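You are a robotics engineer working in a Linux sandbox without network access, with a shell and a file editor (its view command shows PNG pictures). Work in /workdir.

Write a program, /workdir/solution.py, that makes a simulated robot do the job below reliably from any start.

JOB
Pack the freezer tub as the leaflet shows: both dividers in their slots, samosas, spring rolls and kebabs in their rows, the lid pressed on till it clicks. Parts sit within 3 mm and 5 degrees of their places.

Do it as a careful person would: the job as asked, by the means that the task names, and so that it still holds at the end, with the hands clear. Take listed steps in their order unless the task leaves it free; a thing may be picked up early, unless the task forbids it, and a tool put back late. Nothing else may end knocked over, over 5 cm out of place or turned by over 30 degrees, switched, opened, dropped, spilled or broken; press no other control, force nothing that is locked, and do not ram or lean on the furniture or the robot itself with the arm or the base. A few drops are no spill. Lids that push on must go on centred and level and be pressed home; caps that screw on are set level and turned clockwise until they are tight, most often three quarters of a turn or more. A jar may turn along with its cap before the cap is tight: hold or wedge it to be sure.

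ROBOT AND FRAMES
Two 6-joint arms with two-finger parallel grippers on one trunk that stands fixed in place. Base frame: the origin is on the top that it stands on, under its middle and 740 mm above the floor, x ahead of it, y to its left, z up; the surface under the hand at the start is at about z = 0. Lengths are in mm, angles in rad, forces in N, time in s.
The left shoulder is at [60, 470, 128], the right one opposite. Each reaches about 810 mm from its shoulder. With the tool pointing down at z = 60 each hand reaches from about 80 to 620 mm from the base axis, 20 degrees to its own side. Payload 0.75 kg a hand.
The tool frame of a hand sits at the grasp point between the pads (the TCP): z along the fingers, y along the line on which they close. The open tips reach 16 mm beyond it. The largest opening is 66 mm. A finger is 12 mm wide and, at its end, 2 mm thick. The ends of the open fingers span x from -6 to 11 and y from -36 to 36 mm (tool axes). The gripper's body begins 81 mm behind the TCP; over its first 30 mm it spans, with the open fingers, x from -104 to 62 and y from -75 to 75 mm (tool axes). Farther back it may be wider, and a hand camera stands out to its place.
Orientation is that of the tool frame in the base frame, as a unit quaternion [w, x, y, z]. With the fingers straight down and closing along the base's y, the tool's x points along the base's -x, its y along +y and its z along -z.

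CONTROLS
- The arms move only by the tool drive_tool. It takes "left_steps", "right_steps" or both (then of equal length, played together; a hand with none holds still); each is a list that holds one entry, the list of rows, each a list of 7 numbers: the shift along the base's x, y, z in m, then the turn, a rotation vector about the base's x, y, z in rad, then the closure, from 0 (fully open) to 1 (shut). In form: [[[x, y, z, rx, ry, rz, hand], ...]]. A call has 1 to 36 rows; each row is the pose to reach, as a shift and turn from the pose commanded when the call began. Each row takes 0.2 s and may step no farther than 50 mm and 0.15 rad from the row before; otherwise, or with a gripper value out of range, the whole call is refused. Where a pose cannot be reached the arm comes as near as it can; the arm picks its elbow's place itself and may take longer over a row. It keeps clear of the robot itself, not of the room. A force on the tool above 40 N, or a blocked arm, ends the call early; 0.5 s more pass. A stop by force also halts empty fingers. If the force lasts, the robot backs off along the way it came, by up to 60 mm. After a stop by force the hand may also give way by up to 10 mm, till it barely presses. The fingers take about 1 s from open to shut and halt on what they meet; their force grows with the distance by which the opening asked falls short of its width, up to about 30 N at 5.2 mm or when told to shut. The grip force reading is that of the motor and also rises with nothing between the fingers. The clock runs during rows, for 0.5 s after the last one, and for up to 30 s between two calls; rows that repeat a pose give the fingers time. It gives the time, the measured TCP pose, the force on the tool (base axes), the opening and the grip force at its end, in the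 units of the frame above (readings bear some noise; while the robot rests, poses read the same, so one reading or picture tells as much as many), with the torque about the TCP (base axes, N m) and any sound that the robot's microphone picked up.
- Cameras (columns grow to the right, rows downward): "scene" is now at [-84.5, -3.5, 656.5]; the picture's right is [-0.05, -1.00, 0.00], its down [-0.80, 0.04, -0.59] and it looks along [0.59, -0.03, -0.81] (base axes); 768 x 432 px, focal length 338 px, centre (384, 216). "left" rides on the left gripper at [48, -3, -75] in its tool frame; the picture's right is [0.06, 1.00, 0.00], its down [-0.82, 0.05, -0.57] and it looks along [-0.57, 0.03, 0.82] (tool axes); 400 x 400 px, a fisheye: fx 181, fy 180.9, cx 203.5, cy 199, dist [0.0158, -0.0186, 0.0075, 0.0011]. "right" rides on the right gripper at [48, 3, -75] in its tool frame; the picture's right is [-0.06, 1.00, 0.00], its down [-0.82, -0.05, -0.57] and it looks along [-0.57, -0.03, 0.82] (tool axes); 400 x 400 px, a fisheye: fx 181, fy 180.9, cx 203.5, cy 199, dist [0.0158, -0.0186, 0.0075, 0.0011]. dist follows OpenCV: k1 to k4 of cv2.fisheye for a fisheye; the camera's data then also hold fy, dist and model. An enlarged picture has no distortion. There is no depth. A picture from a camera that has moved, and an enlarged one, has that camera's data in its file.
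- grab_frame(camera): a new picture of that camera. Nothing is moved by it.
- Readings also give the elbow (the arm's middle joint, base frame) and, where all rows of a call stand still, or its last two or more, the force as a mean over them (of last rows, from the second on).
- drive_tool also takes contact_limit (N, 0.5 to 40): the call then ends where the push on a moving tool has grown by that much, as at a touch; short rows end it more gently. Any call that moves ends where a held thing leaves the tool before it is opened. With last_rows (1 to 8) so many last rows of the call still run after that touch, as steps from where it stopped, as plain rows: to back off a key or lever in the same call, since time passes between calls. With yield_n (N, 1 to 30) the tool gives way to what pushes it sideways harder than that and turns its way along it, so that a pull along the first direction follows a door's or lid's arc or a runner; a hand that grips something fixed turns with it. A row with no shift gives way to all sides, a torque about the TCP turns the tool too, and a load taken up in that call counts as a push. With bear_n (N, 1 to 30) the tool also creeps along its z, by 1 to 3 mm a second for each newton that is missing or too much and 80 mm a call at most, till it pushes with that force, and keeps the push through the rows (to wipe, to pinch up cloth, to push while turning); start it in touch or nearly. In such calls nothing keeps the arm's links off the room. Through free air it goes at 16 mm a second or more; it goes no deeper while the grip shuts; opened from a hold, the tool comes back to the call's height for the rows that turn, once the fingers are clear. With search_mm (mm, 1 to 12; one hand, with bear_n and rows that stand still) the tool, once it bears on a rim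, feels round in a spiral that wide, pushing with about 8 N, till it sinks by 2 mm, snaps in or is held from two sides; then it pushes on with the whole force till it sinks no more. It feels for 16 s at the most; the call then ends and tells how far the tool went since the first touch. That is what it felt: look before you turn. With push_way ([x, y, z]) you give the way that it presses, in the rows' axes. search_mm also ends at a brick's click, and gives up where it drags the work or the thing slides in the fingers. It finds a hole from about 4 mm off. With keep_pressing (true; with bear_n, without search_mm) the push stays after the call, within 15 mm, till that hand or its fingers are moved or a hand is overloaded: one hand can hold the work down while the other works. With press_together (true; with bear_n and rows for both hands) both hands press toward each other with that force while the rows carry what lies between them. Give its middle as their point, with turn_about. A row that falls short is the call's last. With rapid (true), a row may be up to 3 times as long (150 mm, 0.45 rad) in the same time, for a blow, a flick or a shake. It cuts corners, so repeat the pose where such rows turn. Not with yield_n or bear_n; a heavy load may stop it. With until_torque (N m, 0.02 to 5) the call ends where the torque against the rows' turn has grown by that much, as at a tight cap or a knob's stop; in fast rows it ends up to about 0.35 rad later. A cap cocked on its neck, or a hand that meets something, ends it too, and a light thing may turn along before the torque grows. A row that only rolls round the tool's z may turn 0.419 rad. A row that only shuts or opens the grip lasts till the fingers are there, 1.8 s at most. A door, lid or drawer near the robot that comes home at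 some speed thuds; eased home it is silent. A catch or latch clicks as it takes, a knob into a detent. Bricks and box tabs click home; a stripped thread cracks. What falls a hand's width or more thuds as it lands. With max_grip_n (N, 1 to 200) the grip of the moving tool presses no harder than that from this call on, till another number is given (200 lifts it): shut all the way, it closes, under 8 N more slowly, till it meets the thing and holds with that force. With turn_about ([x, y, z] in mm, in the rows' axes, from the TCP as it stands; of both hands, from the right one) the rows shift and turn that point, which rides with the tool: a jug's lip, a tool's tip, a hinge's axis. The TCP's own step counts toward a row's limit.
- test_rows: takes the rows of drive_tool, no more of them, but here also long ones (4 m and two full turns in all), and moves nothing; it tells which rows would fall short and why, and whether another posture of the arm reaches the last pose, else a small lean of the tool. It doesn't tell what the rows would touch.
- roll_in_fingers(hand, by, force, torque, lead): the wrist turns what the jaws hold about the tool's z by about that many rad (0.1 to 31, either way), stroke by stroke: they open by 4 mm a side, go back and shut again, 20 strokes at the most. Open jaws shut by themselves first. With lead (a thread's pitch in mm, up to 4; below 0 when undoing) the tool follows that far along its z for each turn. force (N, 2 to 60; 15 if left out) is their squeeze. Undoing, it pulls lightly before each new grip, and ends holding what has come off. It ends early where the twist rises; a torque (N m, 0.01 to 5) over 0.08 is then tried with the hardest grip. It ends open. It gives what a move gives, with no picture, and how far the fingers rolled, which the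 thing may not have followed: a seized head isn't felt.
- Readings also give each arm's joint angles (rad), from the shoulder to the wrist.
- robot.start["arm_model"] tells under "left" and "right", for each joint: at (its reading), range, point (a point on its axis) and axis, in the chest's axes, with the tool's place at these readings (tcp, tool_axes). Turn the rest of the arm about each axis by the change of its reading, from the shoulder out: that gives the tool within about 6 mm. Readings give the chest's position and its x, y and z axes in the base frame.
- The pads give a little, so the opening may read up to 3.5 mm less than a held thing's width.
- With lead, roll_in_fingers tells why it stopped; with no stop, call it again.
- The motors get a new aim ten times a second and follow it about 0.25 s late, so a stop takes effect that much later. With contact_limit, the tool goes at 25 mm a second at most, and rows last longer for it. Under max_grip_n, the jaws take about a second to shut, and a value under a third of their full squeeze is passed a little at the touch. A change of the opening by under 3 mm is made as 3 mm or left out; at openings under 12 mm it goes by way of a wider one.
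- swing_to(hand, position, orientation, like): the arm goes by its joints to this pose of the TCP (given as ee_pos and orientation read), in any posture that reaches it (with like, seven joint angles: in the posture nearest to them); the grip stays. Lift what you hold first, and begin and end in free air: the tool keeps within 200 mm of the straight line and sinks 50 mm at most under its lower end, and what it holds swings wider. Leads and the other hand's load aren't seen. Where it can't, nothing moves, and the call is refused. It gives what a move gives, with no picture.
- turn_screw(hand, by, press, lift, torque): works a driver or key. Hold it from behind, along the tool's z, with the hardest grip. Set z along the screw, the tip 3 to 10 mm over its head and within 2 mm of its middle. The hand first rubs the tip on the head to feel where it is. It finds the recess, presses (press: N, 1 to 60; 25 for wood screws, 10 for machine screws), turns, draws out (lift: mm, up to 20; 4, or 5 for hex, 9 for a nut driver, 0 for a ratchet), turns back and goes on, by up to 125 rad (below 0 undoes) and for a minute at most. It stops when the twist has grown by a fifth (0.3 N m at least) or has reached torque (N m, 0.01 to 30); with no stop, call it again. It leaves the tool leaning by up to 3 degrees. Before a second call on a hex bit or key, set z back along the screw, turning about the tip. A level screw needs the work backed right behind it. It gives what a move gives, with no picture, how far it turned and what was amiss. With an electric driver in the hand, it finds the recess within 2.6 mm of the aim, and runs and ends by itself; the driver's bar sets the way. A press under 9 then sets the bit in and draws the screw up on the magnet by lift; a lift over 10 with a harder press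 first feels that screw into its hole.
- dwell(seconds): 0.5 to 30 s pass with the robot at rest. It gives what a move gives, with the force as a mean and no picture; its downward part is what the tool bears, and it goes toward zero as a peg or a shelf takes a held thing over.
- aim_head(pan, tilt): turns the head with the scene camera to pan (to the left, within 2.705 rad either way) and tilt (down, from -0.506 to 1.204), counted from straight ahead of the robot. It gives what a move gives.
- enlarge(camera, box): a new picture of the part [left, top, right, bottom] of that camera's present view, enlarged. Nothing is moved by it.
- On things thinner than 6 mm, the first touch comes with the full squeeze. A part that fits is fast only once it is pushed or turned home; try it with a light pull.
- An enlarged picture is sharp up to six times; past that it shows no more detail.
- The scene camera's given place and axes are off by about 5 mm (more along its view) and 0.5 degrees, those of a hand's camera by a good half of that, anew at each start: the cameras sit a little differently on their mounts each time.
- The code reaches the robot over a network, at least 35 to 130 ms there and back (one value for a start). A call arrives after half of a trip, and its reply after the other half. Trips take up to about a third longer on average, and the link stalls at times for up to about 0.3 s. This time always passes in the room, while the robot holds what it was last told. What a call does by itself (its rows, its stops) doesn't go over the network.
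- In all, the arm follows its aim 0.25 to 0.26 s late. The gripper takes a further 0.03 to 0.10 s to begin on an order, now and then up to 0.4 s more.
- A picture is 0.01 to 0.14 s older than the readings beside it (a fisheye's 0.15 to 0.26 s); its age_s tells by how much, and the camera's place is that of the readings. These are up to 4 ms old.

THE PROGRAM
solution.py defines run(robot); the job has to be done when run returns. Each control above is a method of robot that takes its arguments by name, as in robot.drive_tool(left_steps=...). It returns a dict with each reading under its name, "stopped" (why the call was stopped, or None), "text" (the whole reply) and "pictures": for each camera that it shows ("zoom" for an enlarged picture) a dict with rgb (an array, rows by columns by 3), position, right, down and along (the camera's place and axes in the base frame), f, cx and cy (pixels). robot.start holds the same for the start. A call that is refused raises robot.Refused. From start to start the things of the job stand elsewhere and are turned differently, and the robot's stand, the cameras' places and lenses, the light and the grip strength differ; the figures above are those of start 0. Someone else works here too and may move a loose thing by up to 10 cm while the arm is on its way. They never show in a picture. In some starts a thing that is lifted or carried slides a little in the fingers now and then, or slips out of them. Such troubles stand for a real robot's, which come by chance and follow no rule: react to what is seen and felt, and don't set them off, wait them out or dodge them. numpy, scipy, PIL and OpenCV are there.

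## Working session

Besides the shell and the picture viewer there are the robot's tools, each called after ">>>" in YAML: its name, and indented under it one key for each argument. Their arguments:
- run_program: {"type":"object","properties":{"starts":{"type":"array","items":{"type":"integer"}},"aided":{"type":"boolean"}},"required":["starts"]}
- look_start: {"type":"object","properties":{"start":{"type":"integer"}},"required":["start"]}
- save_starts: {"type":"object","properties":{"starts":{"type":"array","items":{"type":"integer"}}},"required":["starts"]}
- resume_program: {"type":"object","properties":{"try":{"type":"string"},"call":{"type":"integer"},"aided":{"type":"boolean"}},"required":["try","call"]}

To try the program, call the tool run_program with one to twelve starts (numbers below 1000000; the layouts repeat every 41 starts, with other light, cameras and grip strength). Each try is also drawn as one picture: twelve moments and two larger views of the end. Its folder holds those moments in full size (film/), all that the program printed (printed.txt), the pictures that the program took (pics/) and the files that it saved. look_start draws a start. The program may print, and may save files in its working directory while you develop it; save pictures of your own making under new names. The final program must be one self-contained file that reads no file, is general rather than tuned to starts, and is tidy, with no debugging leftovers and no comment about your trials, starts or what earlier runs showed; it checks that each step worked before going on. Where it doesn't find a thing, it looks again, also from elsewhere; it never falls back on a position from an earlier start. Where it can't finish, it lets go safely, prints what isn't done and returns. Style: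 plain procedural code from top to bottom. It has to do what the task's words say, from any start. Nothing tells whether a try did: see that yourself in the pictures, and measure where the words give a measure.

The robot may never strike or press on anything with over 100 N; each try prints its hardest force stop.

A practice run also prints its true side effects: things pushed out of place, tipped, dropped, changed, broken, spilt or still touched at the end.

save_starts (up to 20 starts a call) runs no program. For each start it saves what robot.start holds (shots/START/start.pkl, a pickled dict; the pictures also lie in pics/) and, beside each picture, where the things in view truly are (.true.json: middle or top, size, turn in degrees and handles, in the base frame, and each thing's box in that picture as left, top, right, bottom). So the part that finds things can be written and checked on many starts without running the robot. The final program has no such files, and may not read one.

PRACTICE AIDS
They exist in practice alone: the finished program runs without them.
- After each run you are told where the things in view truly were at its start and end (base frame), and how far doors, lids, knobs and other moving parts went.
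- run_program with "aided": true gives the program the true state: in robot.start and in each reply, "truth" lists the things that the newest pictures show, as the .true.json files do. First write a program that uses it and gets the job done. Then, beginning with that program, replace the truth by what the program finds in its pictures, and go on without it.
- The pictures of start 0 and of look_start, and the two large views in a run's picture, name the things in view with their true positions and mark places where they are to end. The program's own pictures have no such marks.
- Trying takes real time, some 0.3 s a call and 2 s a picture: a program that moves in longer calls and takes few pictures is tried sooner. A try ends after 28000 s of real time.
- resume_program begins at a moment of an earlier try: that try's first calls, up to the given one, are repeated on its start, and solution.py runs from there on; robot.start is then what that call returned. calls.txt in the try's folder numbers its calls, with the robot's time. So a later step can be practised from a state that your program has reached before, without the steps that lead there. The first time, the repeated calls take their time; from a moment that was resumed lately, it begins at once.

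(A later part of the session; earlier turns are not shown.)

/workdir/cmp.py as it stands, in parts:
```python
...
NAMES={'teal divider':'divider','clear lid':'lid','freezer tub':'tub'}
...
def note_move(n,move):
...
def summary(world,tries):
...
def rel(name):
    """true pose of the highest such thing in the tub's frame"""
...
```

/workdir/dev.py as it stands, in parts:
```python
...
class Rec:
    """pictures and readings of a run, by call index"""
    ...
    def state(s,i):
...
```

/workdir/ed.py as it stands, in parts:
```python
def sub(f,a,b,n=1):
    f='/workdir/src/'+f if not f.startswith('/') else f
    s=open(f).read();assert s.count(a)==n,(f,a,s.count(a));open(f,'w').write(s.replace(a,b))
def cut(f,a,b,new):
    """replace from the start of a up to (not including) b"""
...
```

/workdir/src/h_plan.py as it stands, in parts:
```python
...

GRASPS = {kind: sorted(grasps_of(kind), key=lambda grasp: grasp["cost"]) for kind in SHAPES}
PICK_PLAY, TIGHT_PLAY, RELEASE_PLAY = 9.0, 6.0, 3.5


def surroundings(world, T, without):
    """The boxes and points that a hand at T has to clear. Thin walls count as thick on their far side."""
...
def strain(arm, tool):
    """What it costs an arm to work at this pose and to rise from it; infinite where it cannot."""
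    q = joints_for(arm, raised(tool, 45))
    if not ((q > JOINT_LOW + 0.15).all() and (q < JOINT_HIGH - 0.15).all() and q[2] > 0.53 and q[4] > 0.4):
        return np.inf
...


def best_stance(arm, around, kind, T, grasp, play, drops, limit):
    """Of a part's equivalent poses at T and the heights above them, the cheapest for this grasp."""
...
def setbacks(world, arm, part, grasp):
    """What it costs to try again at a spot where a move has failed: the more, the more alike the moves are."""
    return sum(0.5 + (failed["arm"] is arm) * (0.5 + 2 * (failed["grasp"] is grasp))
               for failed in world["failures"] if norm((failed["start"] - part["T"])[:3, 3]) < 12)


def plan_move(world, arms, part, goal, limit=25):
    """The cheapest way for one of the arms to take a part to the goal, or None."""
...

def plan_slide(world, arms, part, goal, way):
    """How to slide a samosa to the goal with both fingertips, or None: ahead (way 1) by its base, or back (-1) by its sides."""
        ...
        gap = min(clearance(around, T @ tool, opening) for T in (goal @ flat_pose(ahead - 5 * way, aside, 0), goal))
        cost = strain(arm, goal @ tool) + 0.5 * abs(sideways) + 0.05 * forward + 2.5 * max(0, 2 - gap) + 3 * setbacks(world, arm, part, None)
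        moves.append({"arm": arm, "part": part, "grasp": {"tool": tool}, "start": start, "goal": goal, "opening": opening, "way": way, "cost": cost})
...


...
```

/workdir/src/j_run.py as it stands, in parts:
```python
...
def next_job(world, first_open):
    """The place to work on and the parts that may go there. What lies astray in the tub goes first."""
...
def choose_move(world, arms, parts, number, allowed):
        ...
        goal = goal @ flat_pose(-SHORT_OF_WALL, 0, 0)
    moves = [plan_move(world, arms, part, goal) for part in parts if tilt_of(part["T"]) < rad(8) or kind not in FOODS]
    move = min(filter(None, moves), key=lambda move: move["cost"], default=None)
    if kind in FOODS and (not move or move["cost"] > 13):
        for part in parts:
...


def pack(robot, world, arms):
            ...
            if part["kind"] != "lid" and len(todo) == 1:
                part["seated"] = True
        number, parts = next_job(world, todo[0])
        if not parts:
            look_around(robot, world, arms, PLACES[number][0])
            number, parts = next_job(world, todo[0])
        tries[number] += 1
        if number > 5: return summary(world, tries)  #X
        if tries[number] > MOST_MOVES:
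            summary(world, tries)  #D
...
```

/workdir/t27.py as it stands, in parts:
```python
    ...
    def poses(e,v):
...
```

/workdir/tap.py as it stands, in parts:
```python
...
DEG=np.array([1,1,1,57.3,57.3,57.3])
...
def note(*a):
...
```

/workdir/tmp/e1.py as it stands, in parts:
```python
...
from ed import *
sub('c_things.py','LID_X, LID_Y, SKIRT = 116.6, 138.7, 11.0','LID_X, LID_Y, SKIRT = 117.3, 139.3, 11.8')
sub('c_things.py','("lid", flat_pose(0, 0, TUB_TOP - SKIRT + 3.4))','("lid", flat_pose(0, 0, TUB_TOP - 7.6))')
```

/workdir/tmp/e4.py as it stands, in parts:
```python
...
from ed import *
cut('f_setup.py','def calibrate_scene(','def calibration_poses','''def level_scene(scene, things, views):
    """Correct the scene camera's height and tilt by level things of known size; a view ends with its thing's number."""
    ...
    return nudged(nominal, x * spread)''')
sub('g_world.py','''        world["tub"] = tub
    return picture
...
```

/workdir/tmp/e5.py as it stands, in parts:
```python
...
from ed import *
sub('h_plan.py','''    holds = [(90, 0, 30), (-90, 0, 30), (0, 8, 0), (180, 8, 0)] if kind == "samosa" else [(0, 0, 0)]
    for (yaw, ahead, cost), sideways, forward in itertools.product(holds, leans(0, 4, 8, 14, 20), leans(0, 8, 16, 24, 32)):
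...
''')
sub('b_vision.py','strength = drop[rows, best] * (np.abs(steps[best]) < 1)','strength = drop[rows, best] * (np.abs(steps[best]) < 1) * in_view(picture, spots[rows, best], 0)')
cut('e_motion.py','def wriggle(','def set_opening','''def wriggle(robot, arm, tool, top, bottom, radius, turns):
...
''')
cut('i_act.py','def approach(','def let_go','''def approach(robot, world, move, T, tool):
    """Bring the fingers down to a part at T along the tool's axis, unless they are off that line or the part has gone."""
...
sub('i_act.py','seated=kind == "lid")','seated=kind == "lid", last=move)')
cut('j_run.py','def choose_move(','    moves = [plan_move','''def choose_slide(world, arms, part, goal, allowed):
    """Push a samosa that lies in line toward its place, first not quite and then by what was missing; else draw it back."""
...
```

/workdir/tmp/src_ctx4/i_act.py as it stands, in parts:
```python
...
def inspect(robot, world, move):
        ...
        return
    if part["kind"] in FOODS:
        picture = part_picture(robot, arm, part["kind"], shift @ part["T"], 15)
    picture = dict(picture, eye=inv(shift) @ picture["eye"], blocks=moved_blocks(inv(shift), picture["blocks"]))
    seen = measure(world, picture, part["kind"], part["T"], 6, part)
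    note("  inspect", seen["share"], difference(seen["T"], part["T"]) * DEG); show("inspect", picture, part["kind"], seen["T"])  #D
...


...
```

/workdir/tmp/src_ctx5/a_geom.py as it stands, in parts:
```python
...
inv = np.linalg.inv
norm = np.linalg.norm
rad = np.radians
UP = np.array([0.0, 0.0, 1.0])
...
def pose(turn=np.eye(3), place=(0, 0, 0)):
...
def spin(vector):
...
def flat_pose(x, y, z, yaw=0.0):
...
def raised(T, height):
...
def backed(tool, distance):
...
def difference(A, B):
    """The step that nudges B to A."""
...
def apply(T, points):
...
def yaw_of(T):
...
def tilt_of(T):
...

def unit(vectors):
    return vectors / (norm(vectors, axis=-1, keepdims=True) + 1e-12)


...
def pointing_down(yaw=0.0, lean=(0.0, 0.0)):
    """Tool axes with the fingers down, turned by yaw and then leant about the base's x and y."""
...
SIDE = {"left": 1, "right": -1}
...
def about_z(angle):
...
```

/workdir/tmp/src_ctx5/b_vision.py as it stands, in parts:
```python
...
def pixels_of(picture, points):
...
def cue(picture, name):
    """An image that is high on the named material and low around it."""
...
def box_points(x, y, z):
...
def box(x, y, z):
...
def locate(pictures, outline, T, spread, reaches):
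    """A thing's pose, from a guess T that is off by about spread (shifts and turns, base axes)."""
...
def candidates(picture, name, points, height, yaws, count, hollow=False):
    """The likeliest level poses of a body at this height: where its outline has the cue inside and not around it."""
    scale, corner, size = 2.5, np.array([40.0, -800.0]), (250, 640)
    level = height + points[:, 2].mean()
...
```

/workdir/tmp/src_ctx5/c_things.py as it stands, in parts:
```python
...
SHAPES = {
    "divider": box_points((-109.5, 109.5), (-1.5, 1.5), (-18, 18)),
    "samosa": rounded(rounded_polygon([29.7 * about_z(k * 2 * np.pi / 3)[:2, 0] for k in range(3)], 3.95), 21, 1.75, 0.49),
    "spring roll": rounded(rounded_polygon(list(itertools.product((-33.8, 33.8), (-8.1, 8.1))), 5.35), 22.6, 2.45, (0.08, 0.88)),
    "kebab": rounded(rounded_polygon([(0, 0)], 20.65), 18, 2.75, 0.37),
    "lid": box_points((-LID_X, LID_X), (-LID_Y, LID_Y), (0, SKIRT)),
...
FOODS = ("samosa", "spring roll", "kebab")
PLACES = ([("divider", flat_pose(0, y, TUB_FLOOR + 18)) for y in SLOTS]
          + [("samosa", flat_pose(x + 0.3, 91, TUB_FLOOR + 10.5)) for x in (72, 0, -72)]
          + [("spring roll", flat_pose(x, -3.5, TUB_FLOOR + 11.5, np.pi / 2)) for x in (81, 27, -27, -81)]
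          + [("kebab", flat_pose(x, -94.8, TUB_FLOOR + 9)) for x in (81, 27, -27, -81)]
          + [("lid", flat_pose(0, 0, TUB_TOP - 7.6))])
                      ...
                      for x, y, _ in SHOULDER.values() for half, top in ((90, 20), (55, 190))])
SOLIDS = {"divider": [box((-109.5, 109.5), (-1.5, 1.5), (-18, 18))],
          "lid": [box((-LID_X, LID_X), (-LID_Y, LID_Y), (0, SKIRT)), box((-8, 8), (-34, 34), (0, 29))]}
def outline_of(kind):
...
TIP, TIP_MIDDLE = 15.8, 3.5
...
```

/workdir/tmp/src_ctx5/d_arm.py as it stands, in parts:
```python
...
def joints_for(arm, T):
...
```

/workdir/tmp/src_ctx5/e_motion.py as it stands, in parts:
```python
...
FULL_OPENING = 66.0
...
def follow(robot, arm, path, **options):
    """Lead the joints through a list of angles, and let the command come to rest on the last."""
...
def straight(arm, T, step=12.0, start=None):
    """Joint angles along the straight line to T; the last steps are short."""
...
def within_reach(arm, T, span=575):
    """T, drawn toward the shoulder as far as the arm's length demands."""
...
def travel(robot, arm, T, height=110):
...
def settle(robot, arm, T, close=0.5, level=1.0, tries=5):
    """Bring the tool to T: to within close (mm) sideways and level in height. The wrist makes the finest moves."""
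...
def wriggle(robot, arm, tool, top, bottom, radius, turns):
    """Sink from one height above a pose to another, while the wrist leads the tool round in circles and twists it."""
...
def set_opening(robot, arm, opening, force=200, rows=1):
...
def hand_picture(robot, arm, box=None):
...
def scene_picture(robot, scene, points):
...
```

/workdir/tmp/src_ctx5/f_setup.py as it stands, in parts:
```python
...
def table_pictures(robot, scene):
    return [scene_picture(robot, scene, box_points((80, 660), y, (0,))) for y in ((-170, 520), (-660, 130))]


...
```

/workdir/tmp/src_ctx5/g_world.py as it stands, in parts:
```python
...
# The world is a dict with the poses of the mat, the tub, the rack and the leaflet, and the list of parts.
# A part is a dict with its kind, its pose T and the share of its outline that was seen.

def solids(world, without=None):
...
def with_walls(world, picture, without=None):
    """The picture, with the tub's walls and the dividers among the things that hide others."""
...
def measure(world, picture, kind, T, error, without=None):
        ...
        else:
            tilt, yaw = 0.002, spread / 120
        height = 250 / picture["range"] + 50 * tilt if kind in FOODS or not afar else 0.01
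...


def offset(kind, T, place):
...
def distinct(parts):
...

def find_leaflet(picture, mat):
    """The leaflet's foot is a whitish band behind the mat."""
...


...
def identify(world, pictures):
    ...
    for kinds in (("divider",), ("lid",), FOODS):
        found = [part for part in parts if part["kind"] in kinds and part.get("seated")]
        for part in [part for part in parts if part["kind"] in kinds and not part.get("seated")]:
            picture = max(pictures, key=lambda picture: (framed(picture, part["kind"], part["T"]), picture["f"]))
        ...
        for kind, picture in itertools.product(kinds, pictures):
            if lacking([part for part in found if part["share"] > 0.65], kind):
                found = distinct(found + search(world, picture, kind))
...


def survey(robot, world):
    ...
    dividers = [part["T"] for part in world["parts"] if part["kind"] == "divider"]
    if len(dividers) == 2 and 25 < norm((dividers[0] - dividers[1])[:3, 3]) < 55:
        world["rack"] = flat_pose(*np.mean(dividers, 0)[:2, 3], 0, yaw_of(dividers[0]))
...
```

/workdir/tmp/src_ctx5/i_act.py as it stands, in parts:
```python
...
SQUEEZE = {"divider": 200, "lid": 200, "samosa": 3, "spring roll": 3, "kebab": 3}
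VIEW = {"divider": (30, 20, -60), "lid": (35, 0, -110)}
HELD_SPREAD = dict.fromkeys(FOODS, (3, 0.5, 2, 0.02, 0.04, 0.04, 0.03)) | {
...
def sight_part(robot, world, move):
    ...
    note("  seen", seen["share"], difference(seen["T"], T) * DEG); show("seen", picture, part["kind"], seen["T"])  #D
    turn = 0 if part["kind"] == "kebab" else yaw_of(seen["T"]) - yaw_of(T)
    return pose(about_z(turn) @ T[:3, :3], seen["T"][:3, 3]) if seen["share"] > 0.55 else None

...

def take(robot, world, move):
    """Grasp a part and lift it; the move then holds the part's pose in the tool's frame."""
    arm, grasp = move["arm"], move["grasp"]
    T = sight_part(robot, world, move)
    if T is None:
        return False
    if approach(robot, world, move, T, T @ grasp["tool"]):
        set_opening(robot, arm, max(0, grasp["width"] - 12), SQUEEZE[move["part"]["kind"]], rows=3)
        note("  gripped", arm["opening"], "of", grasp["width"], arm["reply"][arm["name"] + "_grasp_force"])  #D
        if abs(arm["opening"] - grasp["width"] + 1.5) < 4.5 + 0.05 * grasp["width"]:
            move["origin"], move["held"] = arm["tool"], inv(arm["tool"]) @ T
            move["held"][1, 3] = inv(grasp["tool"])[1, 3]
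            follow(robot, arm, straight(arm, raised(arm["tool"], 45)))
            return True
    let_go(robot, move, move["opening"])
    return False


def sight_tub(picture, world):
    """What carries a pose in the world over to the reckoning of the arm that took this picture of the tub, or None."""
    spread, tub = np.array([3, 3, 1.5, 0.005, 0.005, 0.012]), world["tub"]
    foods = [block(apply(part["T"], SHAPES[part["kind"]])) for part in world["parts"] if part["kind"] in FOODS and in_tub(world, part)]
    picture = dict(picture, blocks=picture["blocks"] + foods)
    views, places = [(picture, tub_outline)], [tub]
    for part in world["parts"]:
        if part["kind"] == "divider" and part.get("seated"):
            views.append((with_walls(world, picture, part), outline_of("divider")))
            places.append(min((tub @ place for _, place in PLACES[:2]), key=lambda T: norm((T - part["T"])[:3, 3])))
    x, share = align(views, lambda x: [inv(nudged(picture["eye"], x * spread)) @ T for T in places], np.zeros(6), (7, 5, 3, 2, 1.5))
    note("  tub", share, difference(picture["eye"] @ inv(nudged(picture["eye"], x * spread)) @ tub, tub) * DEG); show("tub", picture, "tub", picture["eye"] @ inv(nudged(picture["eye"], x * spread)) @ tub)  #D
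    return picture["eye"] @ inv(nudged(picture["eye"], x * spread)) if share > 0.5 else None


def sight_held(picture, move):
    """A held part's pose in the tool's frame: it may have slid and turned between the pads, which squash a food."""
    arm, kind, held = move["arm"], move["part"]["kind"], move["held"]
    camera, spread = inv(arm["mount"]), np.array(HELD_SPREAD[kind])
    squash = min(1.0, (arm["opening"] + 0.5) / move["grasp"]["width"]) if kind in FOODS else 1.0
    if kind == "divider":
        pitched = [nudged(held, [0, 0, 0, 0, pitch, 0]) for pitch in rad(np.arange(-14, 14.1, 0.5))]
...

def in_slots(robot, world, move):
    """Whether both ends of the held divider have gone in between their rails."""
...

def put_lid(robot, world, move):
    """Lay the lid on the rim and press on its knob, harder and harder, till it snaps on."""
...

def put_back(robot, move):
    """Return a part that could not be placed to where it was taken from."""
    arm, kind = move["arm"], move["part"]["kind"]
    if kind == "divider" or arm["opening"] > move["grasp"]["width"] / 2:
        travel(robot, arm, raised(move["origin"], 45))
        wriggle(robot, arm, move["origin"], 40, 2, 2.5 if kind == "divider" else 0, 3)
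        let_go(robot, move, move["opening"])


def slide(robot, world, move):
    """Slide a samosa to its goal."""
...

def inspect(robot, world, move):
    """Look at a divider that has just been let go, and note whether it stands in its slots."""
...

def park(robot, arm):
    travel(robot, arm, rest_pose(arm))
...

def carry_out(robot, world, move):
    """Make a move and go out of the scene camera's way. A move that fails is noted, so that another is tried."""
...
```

```bash
cd /workdir
cat > tmp/e6.py <<'E'
import sys;sys.path.insert(0,'/workdir')
from ed import *
# ---- world
sub('g_world.py','''def find_leaflet(picture, mat):''','''def fit_fallen(pictures, kind, T):
    """A divider or the lid in any pose near T, from pictures taken from several sides."""
    for spread, reaches in ((15, (16, 12, 9, 7)), (5, (6, 4, 3, 2))):
        T, share = locate(pictures, outline_of(kind), T, np.repeat([spread, spread / 50], 3), reaches)
    T = T if T[2, 2] > 0 else T @ np.diag([1, -1, -1, 1])
    return {"T": T, "share": share * (-6 < apply(T, SHAPES[kind])[:, 2].min() < 75)}


def search_fallen(world, pictures, part):
    """A divider or the lid that may lie any way up. The first picture gives the guesses, without the other teal parts."""
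    kind, teal = part["kind"], cue(pictures[0], "teal").copy()
    others = [other for other in world["parts"] if other is not part and other["kind"] not in FOODS]
    for other in others:
        cv2.fillConvexPoly(teal, cv2.convexHull(pixels_of(pictures[0], apply(other["T"], SHAPES[other["kind"]])).astype(np.int32)), 0)
    fits = []
    for roll, height in itertools.product((0, 45, 90, 135) if kind == "divider" else (0,), (15, 35, 55)):
        rolled = pose(spin([rad(roll), 0, 0]))
        guesses = candidates(dict(pictures[0], teal=teal), "teal", apply(rolled, SHAPES[kind]), height, rad(np.arange(0, 180, 3)), 3, kind == "lid")
        fits += [fit_fallen(pictures, kind, T @ rolled) for T in guesses]
    fits = [fit for fit in fits if all(other["kind"] != kind or norm((fit["T"] - other["T"])[:3, 3]) > 6 for other in others)]
    return max(fits, key=lambda fit: fit["share"], default={"T": part["T"], "share": 0})


def find_leaflet(picture, mat):''')
sub('g_world.py','''        found = [part for part in parts if part["kind"] in kinds and part.get("seated")]
        for part in [part for part in parts if part["kind"] in kinds and not part.get("seated")]:''','''        found = [part for part in parts if part["kind"] in kinds and part.get("known")]
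        for part in [part for part in parts if part["kind"] in kinds and not part.get("known")]:''')
sub('g_world.py','''            if lacking([part for part in found if part["share"] > 0.65], kind):''','''            if lacking([part for part in found if part["share"] > SURE or part.get("known")], kind):''')
sub('g_world.py','''# A part is a dict with its kind, its pose T and the share of its outline that was seen.
''','''# A part is a dict with its kind, its pose T and the share of its outline that was seen; a "known" part
# has been measured better than the scene camera can.

SURE = 0.7

''')
sub('g_world.py','''    if len(dividers) == 2 and 25''','''    if "rack" not in world and len(dividers) == 2 and 25''')
sub('f_setup.py','box_points((80, 660), y, (0,))','box_points((10, 660), y, (0,))')
sub('b_vision.py','np.array([40.0, -800.0]), (250, 640)','np.array([-20.0, -800.0]), (280, 640)')
sub('c_things.py','''SOLIDS = {"divider": [box((-109.5''','''SOLIDS = {"divider": [box((-109.5''')
# ---- plan
sub('h_plan.py','''GRASPS = {kind''','''def edge_grasps():
    """Grasps across a divider's width, off its middle, for one that lies on its face. The fingertips feel for what it lies on."""
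    return [{"tool": pose(R, np.array([along, 0.5, 0]) - R @ [TIP_MIDDLE, 0, TIP]), "width": 36.0, "feel": 4.0,
             "cost": 0.03 * abs(along) + 0.1 * abs(forward) + 0.2 * abs(sideways)}
            for along, yaw, sideways, forward in itertools.product((-50, 50, -80, 80), (0, 180), (0, -15, 15), (0, -12, 12, -24, 24))
            for R in [spin([-np.pi / 2, 0, 0]) @ about_z(rad(yaw)) @ pointing_down(0, rad([sideways, forward]))]]


GRASPS = {kind''')
sub('h_plan.py','''def plan_slide(''','''def plan_pickup(world, arms, part, goal):
    """The cheapest way to take up a fallen divider by its edges, to be handed to the other arm; or None."""
    around, best, limit = surroundings(world, part["T"], part), None, 40
    for grasp, (arm, partner) in itertools.product(edge_grasps(), (arms, arms[::-1])):
        cost = grasp["cost"] + setbacks(world, arm, part, grasp)
        taking, start, _ = best_stance(arm, around, "divider", part["T"], grasp, PICK_PLAY, (0,), limit - cost)
        if start is not None:
            limit = cost + taking
            best = {"arm": arm, "partner": partner, "part": part, "grasp": grasp, "start": start, "goal": goal,
                    "opening": grasp["width"] + PICK_PLAY, "cost": limit}
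    return best


def plan_slide(''')
sub('h_plan.py','''(0.5 + 2 * (failed["grasp"] is grasp))''','''(0.5 + 2 * np.array_equal(failed["grasp"]["tool"], grasp["tool"]))''')
sub('h_plan.py','''setbacks(world, arm, part, None)''','''setbacks(world, arm, part, {"tool": tool})''')
sub('h_plan.py','''+ 3 * setbacks(''','''+ 2 * setbacks(''')
sub('h_plan.py','''q[2] > 0.53 and q[4] > 0.4):''','''q[2] > 0.53 and q[4] > 0.4 and tool[2, 2] < -0.45):''')
# ---- act
cut('i_act.py','def take(','def sight_tub(','''def take(robot, world, move):
    """Grasp a part; the move then holds the part's pose in the tool's frame."""
    arm, grasp = move["arm"], move["grasp"]
    T = sight_part(robot, world, move)
    if T is None:
        return False
    if approach(robot, world, move, T, backed(T @ grasp["tool"], -grasp.get("feel", 0))):
        set_opening(robot, arm, max(0, grasp["width"] - 12), 12 if "partner" in move else SQUEEZE[move["part"]["kind"]], rows=3)
        note("  gripped", arm["opening"], "of", grasp["width"], arm["reply"][arm["name"] + "_grasp_force"])  #D
        if abs(arm["opening"] - grasp["width"] + 1.5) < 4.5 + 0.05 * grasp["width"] and arm["opening"] > 0.8:
            move["origin"], move["held"] = arm["tool"], inv(arm["tool"]) @ T
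            move["held"][1, 3] = inv(grasp["tool"])[1, 3]
            return True
    let_go(robot, move, move["opening"])
    return False


def hand_over(robot, world, move):
    """Hold out a divider by its edges, and have the other hand take it by its faces and go on with the move."""
    arm, part = move["arm"], move["part"]
    meeting = pose(spin([SIDE[arm["name"]] * np.pi / 4, 0, 0]), MEETING_POINT)
    tools = [meeting @ np.diag([x, y, x * y, 1]) @ inv(move["held"]) for x in (1, -1) for y in (1, -1)]
    tool = min(tools, key=lambda T: strain(arm, T) - 5 * T[:3, 2] @ meeting[:3, 2])
    if not travel(robot, arm, tool, 150) or arm["stopped"]:
        return False
    settle(robot, arm, tool, 2, 2)
    part["T"] = arm["tool"] @ inv(tool) @ meeting
    onward = plan_move(world, [move["partner"]], part, move["goal"])
    note_move(0, onward)  #D
    if onward and take(robot, world, onward):
        let_go(robot, move, 50)
        park(robot, arm)
        move.update(onward)
        return True
    park(robot, move["partner"])
    return False


''')
sub('i_act.py','''VIEW = {"divider"''','''MEETING_POINT = (320, 0, 200)
VIEW = {"divider"''')
cut('i_act.py','def in_slots(','def put_lid(','''def divider_ends(robot, world, move):
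    """How far the near and the far end of the held divider are from their places, or None if the tub is not seen."""
    picture = hand_picture(robot, move["arm"])
    move["held"], shift = sight_held(picture, move)[0], sight_tub(picture, world)
    ends = np.array([(-105, 0, 0), (105, 0, 0)])
    return None if shift is None else apply(inv(shift @ move["goal"]) @ move["arm"]["tool"] @ move["held"], ends) - ends


def put_divider(robot, world, move):
    """Wriggle a divider into the mouths of its slots, and push it down only once it is seen to be in both.

    An end that catches on the rim sticks out farther than was thought, so the next try allows for that.
    """
    arm = move["arm"]
    move["origin"] = raised(move["goal"], 27) @ inv(move["held"])
    for attempt in range(5):
        goal = line_up(robot, world, move, (-20, 0, 52))
        if goal is None:
            break
        tool = flat_pose(-0.6, 0, 0) @ goal @ inv(move["held"])
        follow(robot, arm, straight(arm, raised(tool, 48), 6))
        follow(robot, arm, straight(arm, raised(tool, 42), 4))
        settle(robot, arm, raised(tool, 41))
        note("  hover", difference(raised(tool, 41), arm["tool"]) * DEG, rel("teal divider"))  #D
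        ends = divider_ends(robot, world, move) if wriggle(robot, arm, tool, 40, 27, 2.0 + 0.25 * attempt, 5) else None
        note("  ends", ends, rel("teal divider"))  #D
        if ends is not None and np.abs(ends[:, 1]).max() < 3.5 and ends[:, 2].max() < 32:
            tool = pose(goal[:3, :3] @ move["held"][:3, :3].T, tool[:3, 3])
            follow(robot, arm, straight(arm, raised(tool, -4), 4))
            note("  down", difference(tool, arm["tool"]) * DEG, arm["force"], rel("teal divider"))  #D
            if (arm["tool"] - tool)[2, 3] < 11:
                let_go(robot, move, 14)
                return True
        elif ends is not None:
            move["held"] = move["held"] @ flat_pose(np.clip(np.diff(ends[:, 2])[0] / 8, -1.6, 1.6), 0, 0)
        if not arm["stopped"]:
            follow(robot, arm, straight(arm, pose(arm["tool"][:3, :3], arm["tool"][:3, 3] * [1, 1, 0] + UP * (tool[2, 3] + 55)), 5))
    return False


''')
cut('i_act.py','def put_back(','def slide(','''def put_back(robot, move):
    """Set down a part that could not be placed, if it is still in the hand."""
    arm = move["arm"]
    if arm["opening"] > 0.3 * move["grasp"]["width"]:
        travel(robot, arm, raised(move["origin"], 45))
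        wriggle(robot, arm, move["origin"], 40, 2, 2.5 if move["part"]["kind"] == "divider" else 0, 3)
        let_go(robot, move, move["opening"])


''')
cut('i_act.py','def inspect(','def park(','')
cut('i_act.py','def carry_out(',None,'''def look_down(robot, arm, spots, height):
    """Pictures from above those of these spots that the arm reaches; it parks after them."""
    set_opening(robot, arm, FULL_OPENING)
    tools = [within_reach(arm, pose(pointing_down(), (x, y, height))) for x, y in spots]
    pictures = [dict(hand_picture(robot, arm), range=300) for T in tools if strain(arm, raised(T, -45)) < 5 and travel(robot, arm, T)]
    park(robot, arm)
    return pictures


def inspect(robot, world, arm, part):
    """Find out how a divider or the lid lies after a move."""
    kind, spot = part["kind"], part["T"][:2, 3]
    pictures = look_down(robot, arm, spot + [(-30, -80), (-120, 0), (40, 0), (-30, 80)], 150)
    find_tub(robot, world)
    pictures.insert(0, scene_picture(robot, world["scene"], box_points(spot[0] + [-220, 220], spot[1] + [-240, 240], (0, 60))))
    pictures = [with_walls(world, picture, part) for picture in pictures if cue(picture, "teal").any()]
    fit = fit_fallen(pictures, kind, part["T"])
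    if fit["share"] < 0.8:
        fit = max(fit, search_fallen(world, pictures, part), key=lambda fit: fit["share"])
    part.update(fit, known=fit["share"] > 0.5)
    note("  inspect", fit["share"], fit["T"][:3, 3], np.degrees([yaw_of(fit["T"]), np.arcsin(fit["T"][2, 0]), np.arcsin(fit["T"][2, 1])]), [(o["centre"], o["yaw"], o["tilt"]) for o in TAP.truth or [] if NAMES.get(o["name"]) == kind and norm(o["centre"] - fit["T"][:3, 3]) < 60])  #D
    for slot in [world["tub"] @ place for listed, place in PLACES[:2] if listed == kind]:
        if part["known"] and offset(kind, part["T"], slot) < 3.5:
            part.update(T=slot, seated=True)


def carry_out(robot, world, move):
    """Make a move and go out of the scene camera's way. A move that fails is noted, so that another is tried."""
    part, kind = move["part"], move["part"]["kind"]
    if "way" in move:
        done = slide(robot, world, move)
    elif done := take(robot, world, move):
        inject(move)  #D
        follow(robot, move["arm"], straight(move["arm"], raised(move["arm"]["tool"], 45)))
        done = ("partner" not in move or hand_over(robot, world, move)) and PUT[kind](robot, world, move)
    if done:
        part.update(T=move["goal"], known=kind == "lid", seated=kind == "lid", last=move)
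    else:
        world["failures"].append(move)
        if "held" in move:
            put_back(robot, move)
            part["T"] = move["arm"]["tool"] @ move["held"]
    if kind == "divider" or (kind == "lid" and not done):
        inspect(robot, world, move["arm"], part)
    else:
        park(robot, move["arm"])


def look_around(robot, world, arms, kind):
    """Search from above, with the hands' cameras, for a food that the scene camera does not show well."""
    for arm in arms:
        if lacking([part for part in world["parts"] if part["share"] > SURE], kind):
            spots = np.array([(330, 520), (420, 330), (400, 60), (200, 40), (60, 230)]) * [1, SIDE[arm["name"]]]
            for picture in look_down(robot, arm, spots, 190):
                world["parts"] = distinct(world["parts"] + search(world, picture, kind))
''')
sub('i_act.py','''def put_back(''','''PUT = dict.fromkeys(FOODS, put_food) | {"divider": put_divider, "lid": put_lid}


def put_back(''')
sub('j_run.py','''                part["seated"] = True''','''                part["known"] = True''')
sub('j_run.py','''        if not parts:
            look_around(robot, world, arms, PLACES[number][0])
            number, parts = next_job(world, todo[0])
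''','''        if not any(part["share"] > SURE or part.get("known") for part in parts):
            look_around(robot, world, arms, PLACES[number][0])
            number, parts = next_job(world, todo[0])
        parts = [part for part in parts if part["share"] > SURE or part.get("known")] or parts
''')
sub('j_run.py','''    moves = [plan_move(world, arms, part, goal) for part in parts if tilt_of(part["T"]) < rad(8) or kind not in FOODS]
''','''    moves = [plan_move(world, arms, part, goal) for part in parts if tilt_of(part["T"]) < rad(8) or kind not in FOODS]
    moves += [plan_pickup(world, arms, part, goal) for part in parts if tilt_of(part["T"]) > rad(30) and kind == "divider"]
''')
sub('j_run.py','''        if number > 5: return summary(world, tries)  #X
''','''        if stop_here(number): return summary(world, tries)  #D
''')
E
python tmp/e6.py && cat >> tap.py <<'E'


INJ={'left':0,'rows':None}
CONFIG=dict(drop={},stop=99)
exec(open('/workdir/config.py').read()) if False else None
def stop_here(number): return number>CONFIG['stop']
def inject(move):
    """let the part fall after a random number of rows"""
    kind=move['part']['kind']
    if 'rng' not in INJ: INJ['rng']=np.random.default_rng(int(abs(sum(TAP.start['left_joint angles'])*1e4+TAP.start['head pan, tilt'][0]*1e5))+CONFIG.get('seed',0));INJ['n']={}
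    n=INJ['n'][kind]=INJ['n'].get(kind,0)+1
    INJ['rows']=None
    if n in CONFIG['drop'].get(kind,()): INJ['rows']=int(INJ['rng'].integers(*CONFIG.get('rows',(3,26))));INJ['arm']=move['arm']
_send=send
def send(robot,arm,commands,**options):
    if INJ['rows'] is not None and arm is INJ['arm']:
        if len(commands)<=INJ['rows']: INJ['rows']-=len(commands)
        else:
            k,INJ['rows']=INJ['rows'],None
            c=arm['closure']
            if k: _send(robot,arm,commands[:k],**options)
            arm['closure']=max(0,1-(arm['opening']+9)/66);_send(robot,arm,[arm['command']]*4)
            arm['closure']=c;_send(robot,arm,[arm['command']]*4)
            arm['stopped']='the held thing left the tool';note('   DROPPED',arm['tool'][:3,3],arm['opening'])
            return False
    return _send(robot,arm,commands,**options)
E
sed -i '/exec(open(.\/workdir\/config.py/d' tap.py
cat > cfg.sh <<'E'
#!/bin/sh
# cfg.sh "python dict items" : build the dev solution with this test configuration
cd /workdir && echo "CONFIG.update($1)" > tmp/config.py && ./build.sh cmp.py tap.py tmp/config.py
E
chmod +x cfg.sh && cat > t42.py <<'E'
from dev import *
R=Rec('runs/023_start11')
arms,world=R.state(107)
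part=[p for p in world['parts'] if p['kind']=='divider' and not in_tub(world,p)][0]
for arm,partner in (arms,arms[::-1]):
  meeting = pose(spin([SIDE[arm["name"]] * np.pi / 4, 0, 0]), MEETING_POINT)
  for g in edge_grasps()[::17]:
    held=inv(g['tool'])
    tools = [meeting @ np.diag([x, y, x * y, 1]) @ inv(held) for x in (1, -1) for y in (1, -1)]
    tool = min(tools, key=lambda T: strain(arm, T) - 5 * T[:3, 2] @ meeting[:3, 2])
    print(arm['name'],[round(strain(arm,T),1) for T in tools],tool[:3,2],tool[:3,0],tool[:3,3],joints_for(arm,tool))
  p=dict(part,T=meeting)
  for n in (0,1):
    m=plan_move(dict(world,parts=[]),[partner],p,world['tub']@PLACES[n][1]);print(m and (m['cost'],(m['start']@m['grasp']['tool'])[:3,2],joints_for(partner,m['start']@m['grasp']['tool'])))
T=pose(about_z(0.3)@spin([np.pi/2,0,0]),(380,-150,21.5));part['T']=T
t=time.time();m=plan_pickup(world,arms,part,None);print(time.time()-t,m['cost'],m['arm']['name'],m['start']@m['grasp']['tool'])
E
python t42.py
```

```text
left [np.float64(0.5), inf, np.float64(0.9), inf] [ 0.   -0.71 -0.71] [-1.  0.  0.] [273.5   11.53 211.53] [-1.04  0.08  1.72 -0.55  0.69 -0.68]
left [np.float64(0.6), inf, np.float64(0.5), inf] [-0.21 -0.69 -0.69] [-0.98  0.15  0.15] [376.71  10.77 210.77] [-0.78  0.41  1.27 -0.73  1.13 -0.46]
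left [np.float64(0.5), inf, np.float64(0.5), inf] [ 0.41 -0.65 -0.65] [0.91 0.29 0.29] [260.38   9.55 209.55] [-1.29  0.01  1.86  0.51  0.42  1.37]
left [np.float64(0.9), inf, inf, inf] [-0.21 -0.49 -0.85] [ 0.98 -0.13 -0.16] [369.82   8.47 214.35] [-0.85  0.5   0.99 -0.46  1.37  2.42]
left [inf, inf, inf, inf] [ 0.4  -0.8  -0.44] [-0.91 -0.32 -0.25] [236.85  14.13 208.24] [-1.33 -0.06  2.09  1.55  0.13 -2.88]
left [np.float64(1.2), inf, np.float64(0.4), inf] [-0.   -0.87 -0.5 ] [ 1. -0.  0.] [236.5   14.04 208.25] [-1.08 -0.02  2.01 -1.17  0.42  3.03]
left [inf, inf, inf, inf] [-0.21 -0.49 -0.85] [-0.98  0.13  0.16] [406.67   7.59 213.2 ] [-0.8   0.64  0.76 -0.47  1.48 -0.72]
left [inf, inf, np.float64(0.4), inf] [-0.4  -0.44 -0.8 ] [-0.91  0.25  0.32] [249.55   6.52 211.87] [-1.    0.34  1.3  -0.59  1.33 -0.72]
(np.float64(0.47123935932990163), array([ 0.  ,  0.71, -0.71]), array([0.89, 0.17, 1.59, 0.65, 0.85, 0.51]))
(np.float64(0.47123935932990163), array([ 0.  ,  0.71, -0.71]), array([0.89, 0.17, 1.59, 0.65, 0.85, 0.51]))
right [inf, np.float64(0.5), inf, np.float64(0.9)] [ 0.    0.71 -0.71] [-1.  0.  0.] [273.5  -11.53 211.53] [0.99 0.09 1.72 0.61 0.75 0.6 ]
right [inf, np.float64(0.7), inf, np.float64(0.5)] [-0.21  0.69 -0.69] [-0.98 -0.15  0.15] [376.71 -10.77 210.77] [0.74 0.42 1.25 0.78 1.2  0.39]
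right [inf, np.float64(0.5), inf, np.float64(0.5)] [-0.41  0.65 -0.65] [-0.91 -0.29  0.29] [379.62  -9.55 209.55] [0.7  0.58 1.02 0.87 1.46 0.39]
right [inf, inf, inf, np.float64(0.3)] [ 0.21  0.49 -0.85] [-0.98  0.13 -0.16] [270.18  -8.47 214.35] [1.15 0.14 1.54 0.01 0.92 1.17]
right [inf, np.float64(0.4), inf, inf] [ 0.4   0.44 -0.8 ] [-0.91  0.25 -0.32] [236.85  -8.24 214.13] [ 1.33  0.09  1.64 -0.39  0.89  1.61]
right [inf, np.float64(0.5), inf, np.float64(0.6)] [ 0.    0.87 -0.5 ] [-1.  0.  0.] [403.5  -14.04 208.25] [0.7  0.32 1.54 1.12 0.84 0.02]
right [inf, np.float64(0.6), inf, np.float64(0.4)] [-0.21  0.85 -0.49] [-0.98 -0.16  0.13] [406.67 -13.2  207.59] [0.64 0.45 1.35 1.11 1.12 0.07]
right [inf, np.float64(0.5), inf, inf] [ 0.4   0.44 -0.8 ] [ 0.91 -0.25  0.32] [390.45  -6.52 211.87] [ 0.99  0.3   1.35 -0.14  0.87 -1.98]
None
None
0.03801727294921875 1.5 right [[  -0.96   -0.3     0.    335.58]
 [  -0.3     0.96    0.   -163.74]
 [   0.      0.     -1.     37.8 ]
 [   0.      0.      0.      1.  ]]
```

```bash
cd /workdir && cat > tmp/e7.py <<'E'
import sys;sys.path.insert(0,'/workdir')
from ed import *
cut('h_plan.py','def edge_grasps(','GRASPS = {kind','')
sub('h_plan.py','''PICK_PLAY, TIGHT_PLAY''','''END_GRASP = pose(np.array([[0, 0, -1], [0, 1, 0], [1, 0, 0]]), (90 + TIP, 0, -TIP_MIDDLE))
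EDGE_GRASPS = [{"tool": pose(R, np.array([along, 0.5, 0]) - R @ [TIP_MIDDLE, 0, TIP]), "width": 36.0, "edges": True,
                "cost": 0.05 * abs(along) + 0.1 * abs(forward) + 0.2 * abs(sideways)}
               for along, yaw, sideways, forward in itertools.product((0, -25, 25, -50, 50), (0, 180), (0, -15, 15), (0, -12, 12, -24, 24))
               for R in [spin([-np.pi / 2, 0, 0]) @ about_z(rad(yaw)) @ pointing_down(0, rad([sideways, forward]))]]
PICK_PLAY, TIGHT_PLAY''')
cut('h_plan.py','def plan_pickup(','def plan_slide(','''def meeting(arm, held):
    """How an arm holds out a divider that it has by the edges, one end raised toward the other arm: both poses."""
    along, normal = np.sqrt(0.5) * np.array([[0, -SIDE[arm["name"]], 1], [0, -SIDE[arm["name"]], -1]])
    T = pose(np.c_[along, normal, np.cross(along, normal)], MEETING_POINT)
    tools = [T @ np.diag([x, y, x * y, 1]) @ inv(held) for x in (1, -1) for y in (1, -1)]
    return T, min(tools, key=lambda tool: strain(arm, tool) - 5 * tool[:3, 2] @ along)


def plan_pickup(world, arms, part, goal):
    """The cheapest way to take up a fallen divider by its edges, with an arm that can then bring it to the goal; or None."""
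    around, best, limit = surroundings(world, part["T"], part), None, 40
    for arm, helper in (arms, arms[::-1]):
        onward = plan_move(world, [arm], dict(part, T=raised(goal, 50)), goal)
        for grasp in EDGE_GRASPS if onward else []:
            cost = onward["cost"] + grasp["cost"] + setbacks(world, arm, part, grasp) + strain(arm, meeting(arm, inv(grasp["tool"]))[1])
            taking, start, _ = best_stance(arm, around, "divider", part["T"], grasp, PICK_PLAY, (0,), limit - cost)
            if start is not None:
                limit = cost + taking
                best = {"arm": arm, "helper": helper, "part": part, "grasp": grasp, "start": start, "goal": goal,
                        "opening": grasp["width"] + PICK_PLAY, "cost": limit}
    return best


''')
sub('h_plan.py','''RELEASE_PLAY = 9.0, 6.0, 3.5
''','''RELEASE_PLAY = 9.0, 6.0, 3.5
MEETING_POINT = (300, 0, 170)
''')
sub('i_act.py','''MEETING_POINT = (320, 0, 200)
''','')
sub('i_act.py','''backed(T @ grasp["tool"], -grasp.get("feel", 0))''','''backed(T @ grasp["tool"], -4 if "edges" in grasp else 0)''')
sub('i_act.py','''12 if "partner" in move else''','''12 if "edges" in grasp else''')
cut('i_act.py','def hand_over(','def sight_tub(','''def regrasp(robot, world, move):
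    """Change from a divider's edges to its faces: meanwhile the other hand holds it by one end and turns it upright."""
    arm, helper, part = move["arm"], move["helper"], move["part"]
    T, tool = meeting(arm, move["held"])
    if not travel(robot, arm, tool, 150):
        return False
    settle(robot, arm, tool, 2, 2)
    T = arm["tool"] @ inv(tool) @ T
    tool = min((T @ END_GRASP @ flat_pose(0, 0, 0, turn) for turn in (0, np.pi)), key=lambda tool: strain(helper, tool))
    set_opening(robot, helper, 34)
    if travel(robot, helper, backed(tool, 60)) and follow(robot, helper, straight(helper, tool)):
        set_opening(robot, helper, 0, rows=3)
    note("  helper", difference(tool, helper["tool"]) * DEG, helper["opening"], helper["force"], arm["force"])  #D
    holding = dict(move, arm=helper, grasp={"tool": END_GRASP, "width": 3.0}, held=inv(tool) @ T, origin=raised(tool, -40), opening=14)
    if 0.8 < helper["opening"] < 6:
        let_go(robot, move, 55)
        follow(robot, arm, straight(arm, backed(arm["tool"], 40)))
        tool = min((tool @ flat_pose(0, 0, 0, turn) for turn in (-np.pi / 2, np.pi / 2)), key=lambda tool: strain(helper, tool))
        follow(robot, helper, straight(helper, tool))
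        part["T"] = right_way_up(helper["tool"] @ holding["held"])
        for _ in range(3):
            onward = plan_move(world, [arm], part, move["goal"])
            note_move(0, onward)  #D
            if onward and helper["opening"] > 0.8 and take(robot, world, onward):
                let_go(robot, holding, 30)
                park(robot, helper)
                move.update(onward)
                return True
        park(robot, arm)
        move.update(holding)
    else:
        let_go(robot, holding, 34)
        park(robot, helper)
    return False


''')
sub('i_act.py','''("partner" not in move or hand_over(robot, world, move))''','''("edges" not in move["grasp"] or regrasp(robot, world, move))''')
sub('g_world.py','''    T = T if T[2, 2] > 0 else T @ np.diag([1, -1, -1, 1])
    return {"T": T,''','''    return {"T": right_way_up(T),''')
sub('a_geom.py','''def unit(''','''def right_way_up(T):
    return T if T[2, 2] > 0 else T @ np.diag([1, -1, -1, 1])


def unit(''')
sub('g_world.py','''            tilt, yaw = 0.002, spread / 120''','''            tilt, yaw = 0.002 if afar else 0.004 + 0.04 * min(1, tilt_of(T)), spread / 120''')
sub('i_act.py','''    turn = 0 if part["kind"] == "kebab" else yaw_of(seen["T"]) - yaw_of(T)
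    return pose(about_z(turn) @ T[:3, :3], seen["T"][:3, 3]) if seen["share"] > 0.55 else None''','''    if part["kind"] in FOODS:
        turn = 0 if part["kind"] == "kebab" else yaw_of(seen["T"]) - yaw_of(T)
        seen["T"][:3, :3] = about_z(turn) @ T[:3, :3]
    return seen["T"] if seen["share"] > 0.55 else None''')
E
python tmp/e7.py; cat > t42.py <<'E'
from dev import *
R=Rec('runs/023_start11')
arms,world=R.state(107)
part=[p for p in world['parts'] if p['kind']=='divider' and not in_tub(world,p)][0]
for arm,helper in (arms,arms[::-1]):
  print(arm['name'],np.round([strain(arm,meeting(arm,inv(g['tool']))[1]) for g in EDGE_GRASPS[:30]],1))
  T,tool=meeting(arm,inv(EDGE_GRASPS[0]['tool']));print(joints_for(arm,tool),tool[:3,2],tool[:3,0])
  tool = min((T @ END_GRASP @ flat_pose(0, 0, 0, turn) for turn in (0, np.pi)), key=lambda tool: strain(helper, tool))
  print(np.linalg.det(END_GRASP),strain(helper,tool),joints_for(helper,tool),joints_for(helper,backed(tool,60)),tool[:3,2],tool[:3,0],tool[:3,3])
  held=inv(tool)@T
  tool = min((tool @ flat_pose(0, 0, 0, turn) for turn in (-np.pi / 2, np.pi / 2)), key=lambda tool: strain(helper, tool))
  print(strain(helper,tool),joints_for(helper,tool))
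  p=dict(part,T=right_way_up(tool@held))
  m=plan_move(dict(world,parts=[]),[arm],p,flat_pose(330,0,34));g=m['start']@m['grasp']['tool'];print(m['cost'],g[:3,2],g[:3,0],joints_for(arm,g),joints_for(arm,g@flat_pose(30,20,-60)))
T=pose(about_z(0.3)@spin([np.pi/2,0,0]),(380,-150,21.5));part['T']=T
t=time.time();m=plan_pickup(world,arms,part,world['tub']@PLACES[1][1]);print(time.time()-t,m['cost'],m['arm']['name'],m['start']@m['grasp']['tool'])
E
python t42.py
```

```text
left [0.5 0.6 0.7 0.7 0.2 0.5 0.6 0.4 0.8 0.3 0.5 0.7 0.6 0.6 0.3 0.5 0.6 0.7 0.7 0.2 0.5 0.6 0.4 0.8 0.3 0.5 0.7 0.6 0.6 0.3]
[-0.98  0.16  1.72 -0.62  0.66  1.01] [ 0.   -0.71 -0.71] [ 0.    0.71 -0.71]
1.0 0.47123889803846897 [ 0.84 -0.05  1.77  0.65  0.91  0.5 ] [ 0.75 -0.16  1.75  0.64  1.07  0.51] [ 0.    0.71 -0.71] [-1. -0. -0.] [296.5  -74.81 244.81]
0.47123889803846897 [ 0.84 -0.05  1.77  0.64  0.91 -1.07]
0.47123889803846897 [-0.   -0.71 -0.71] [-0.    0.71 -0.71] [-0.98  0.13  1.73 -0.62  0.67  1.  ] [-0.83  0.    1.83 -0.67  0.79  1.13]
right [0.5 0.6 0.6 0.6 0.2 0.5 0.6 0.6 0.6 0.3 0.5 0.6 0.4 0.8 0.3 0.5 0.6 0.6 0.6 0.2 0.5 0.6 0.6 0.6 0.3 0.5 0.6 0.4 0.8 0.3]
[ 0.94  0.17  1.7   0.68  0.73 -1.08] [-0.    0.71 -0.71] [ 0.   -0.71 -0.71]
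1.0 0.47123889803846897 [-0.87 -0.04  1.76 -0.6   0.85 -0.56] [-0.77 -0.15  1.74 -0.59  1.01 -0.57] [ 0.   -0.71 -0.71] [-1.  0.  0.] [303.5   74.81 244.81]
0.47123889803846897 [-0.87 -0.04  1.76 -0.59  0.85  1.  ]
0.47123889803846897 [-0.    0.71 -0.71] [-0.   -0.71 -0.71] [ 0.93  0.17  1.7   0.68  0.74 -1.09] [ 0.87 -0.04  1.9   0.7   0.79 -1.15]
0.13010478019714355 0.4712398206213342 right [[  -0.96   -0.3     0.    383.34]
 [  -0.3     0.96    0.   -148.97]
 [   0.      0.     -1.     37.8 ]
 [   0.      0.      0.      1.  ]]
```

```bash
cd /workdir && ./cfg.sh "drop={'divider':(1,3)},stop=1,rows=(2,26)"
```

```text
(no output)
```

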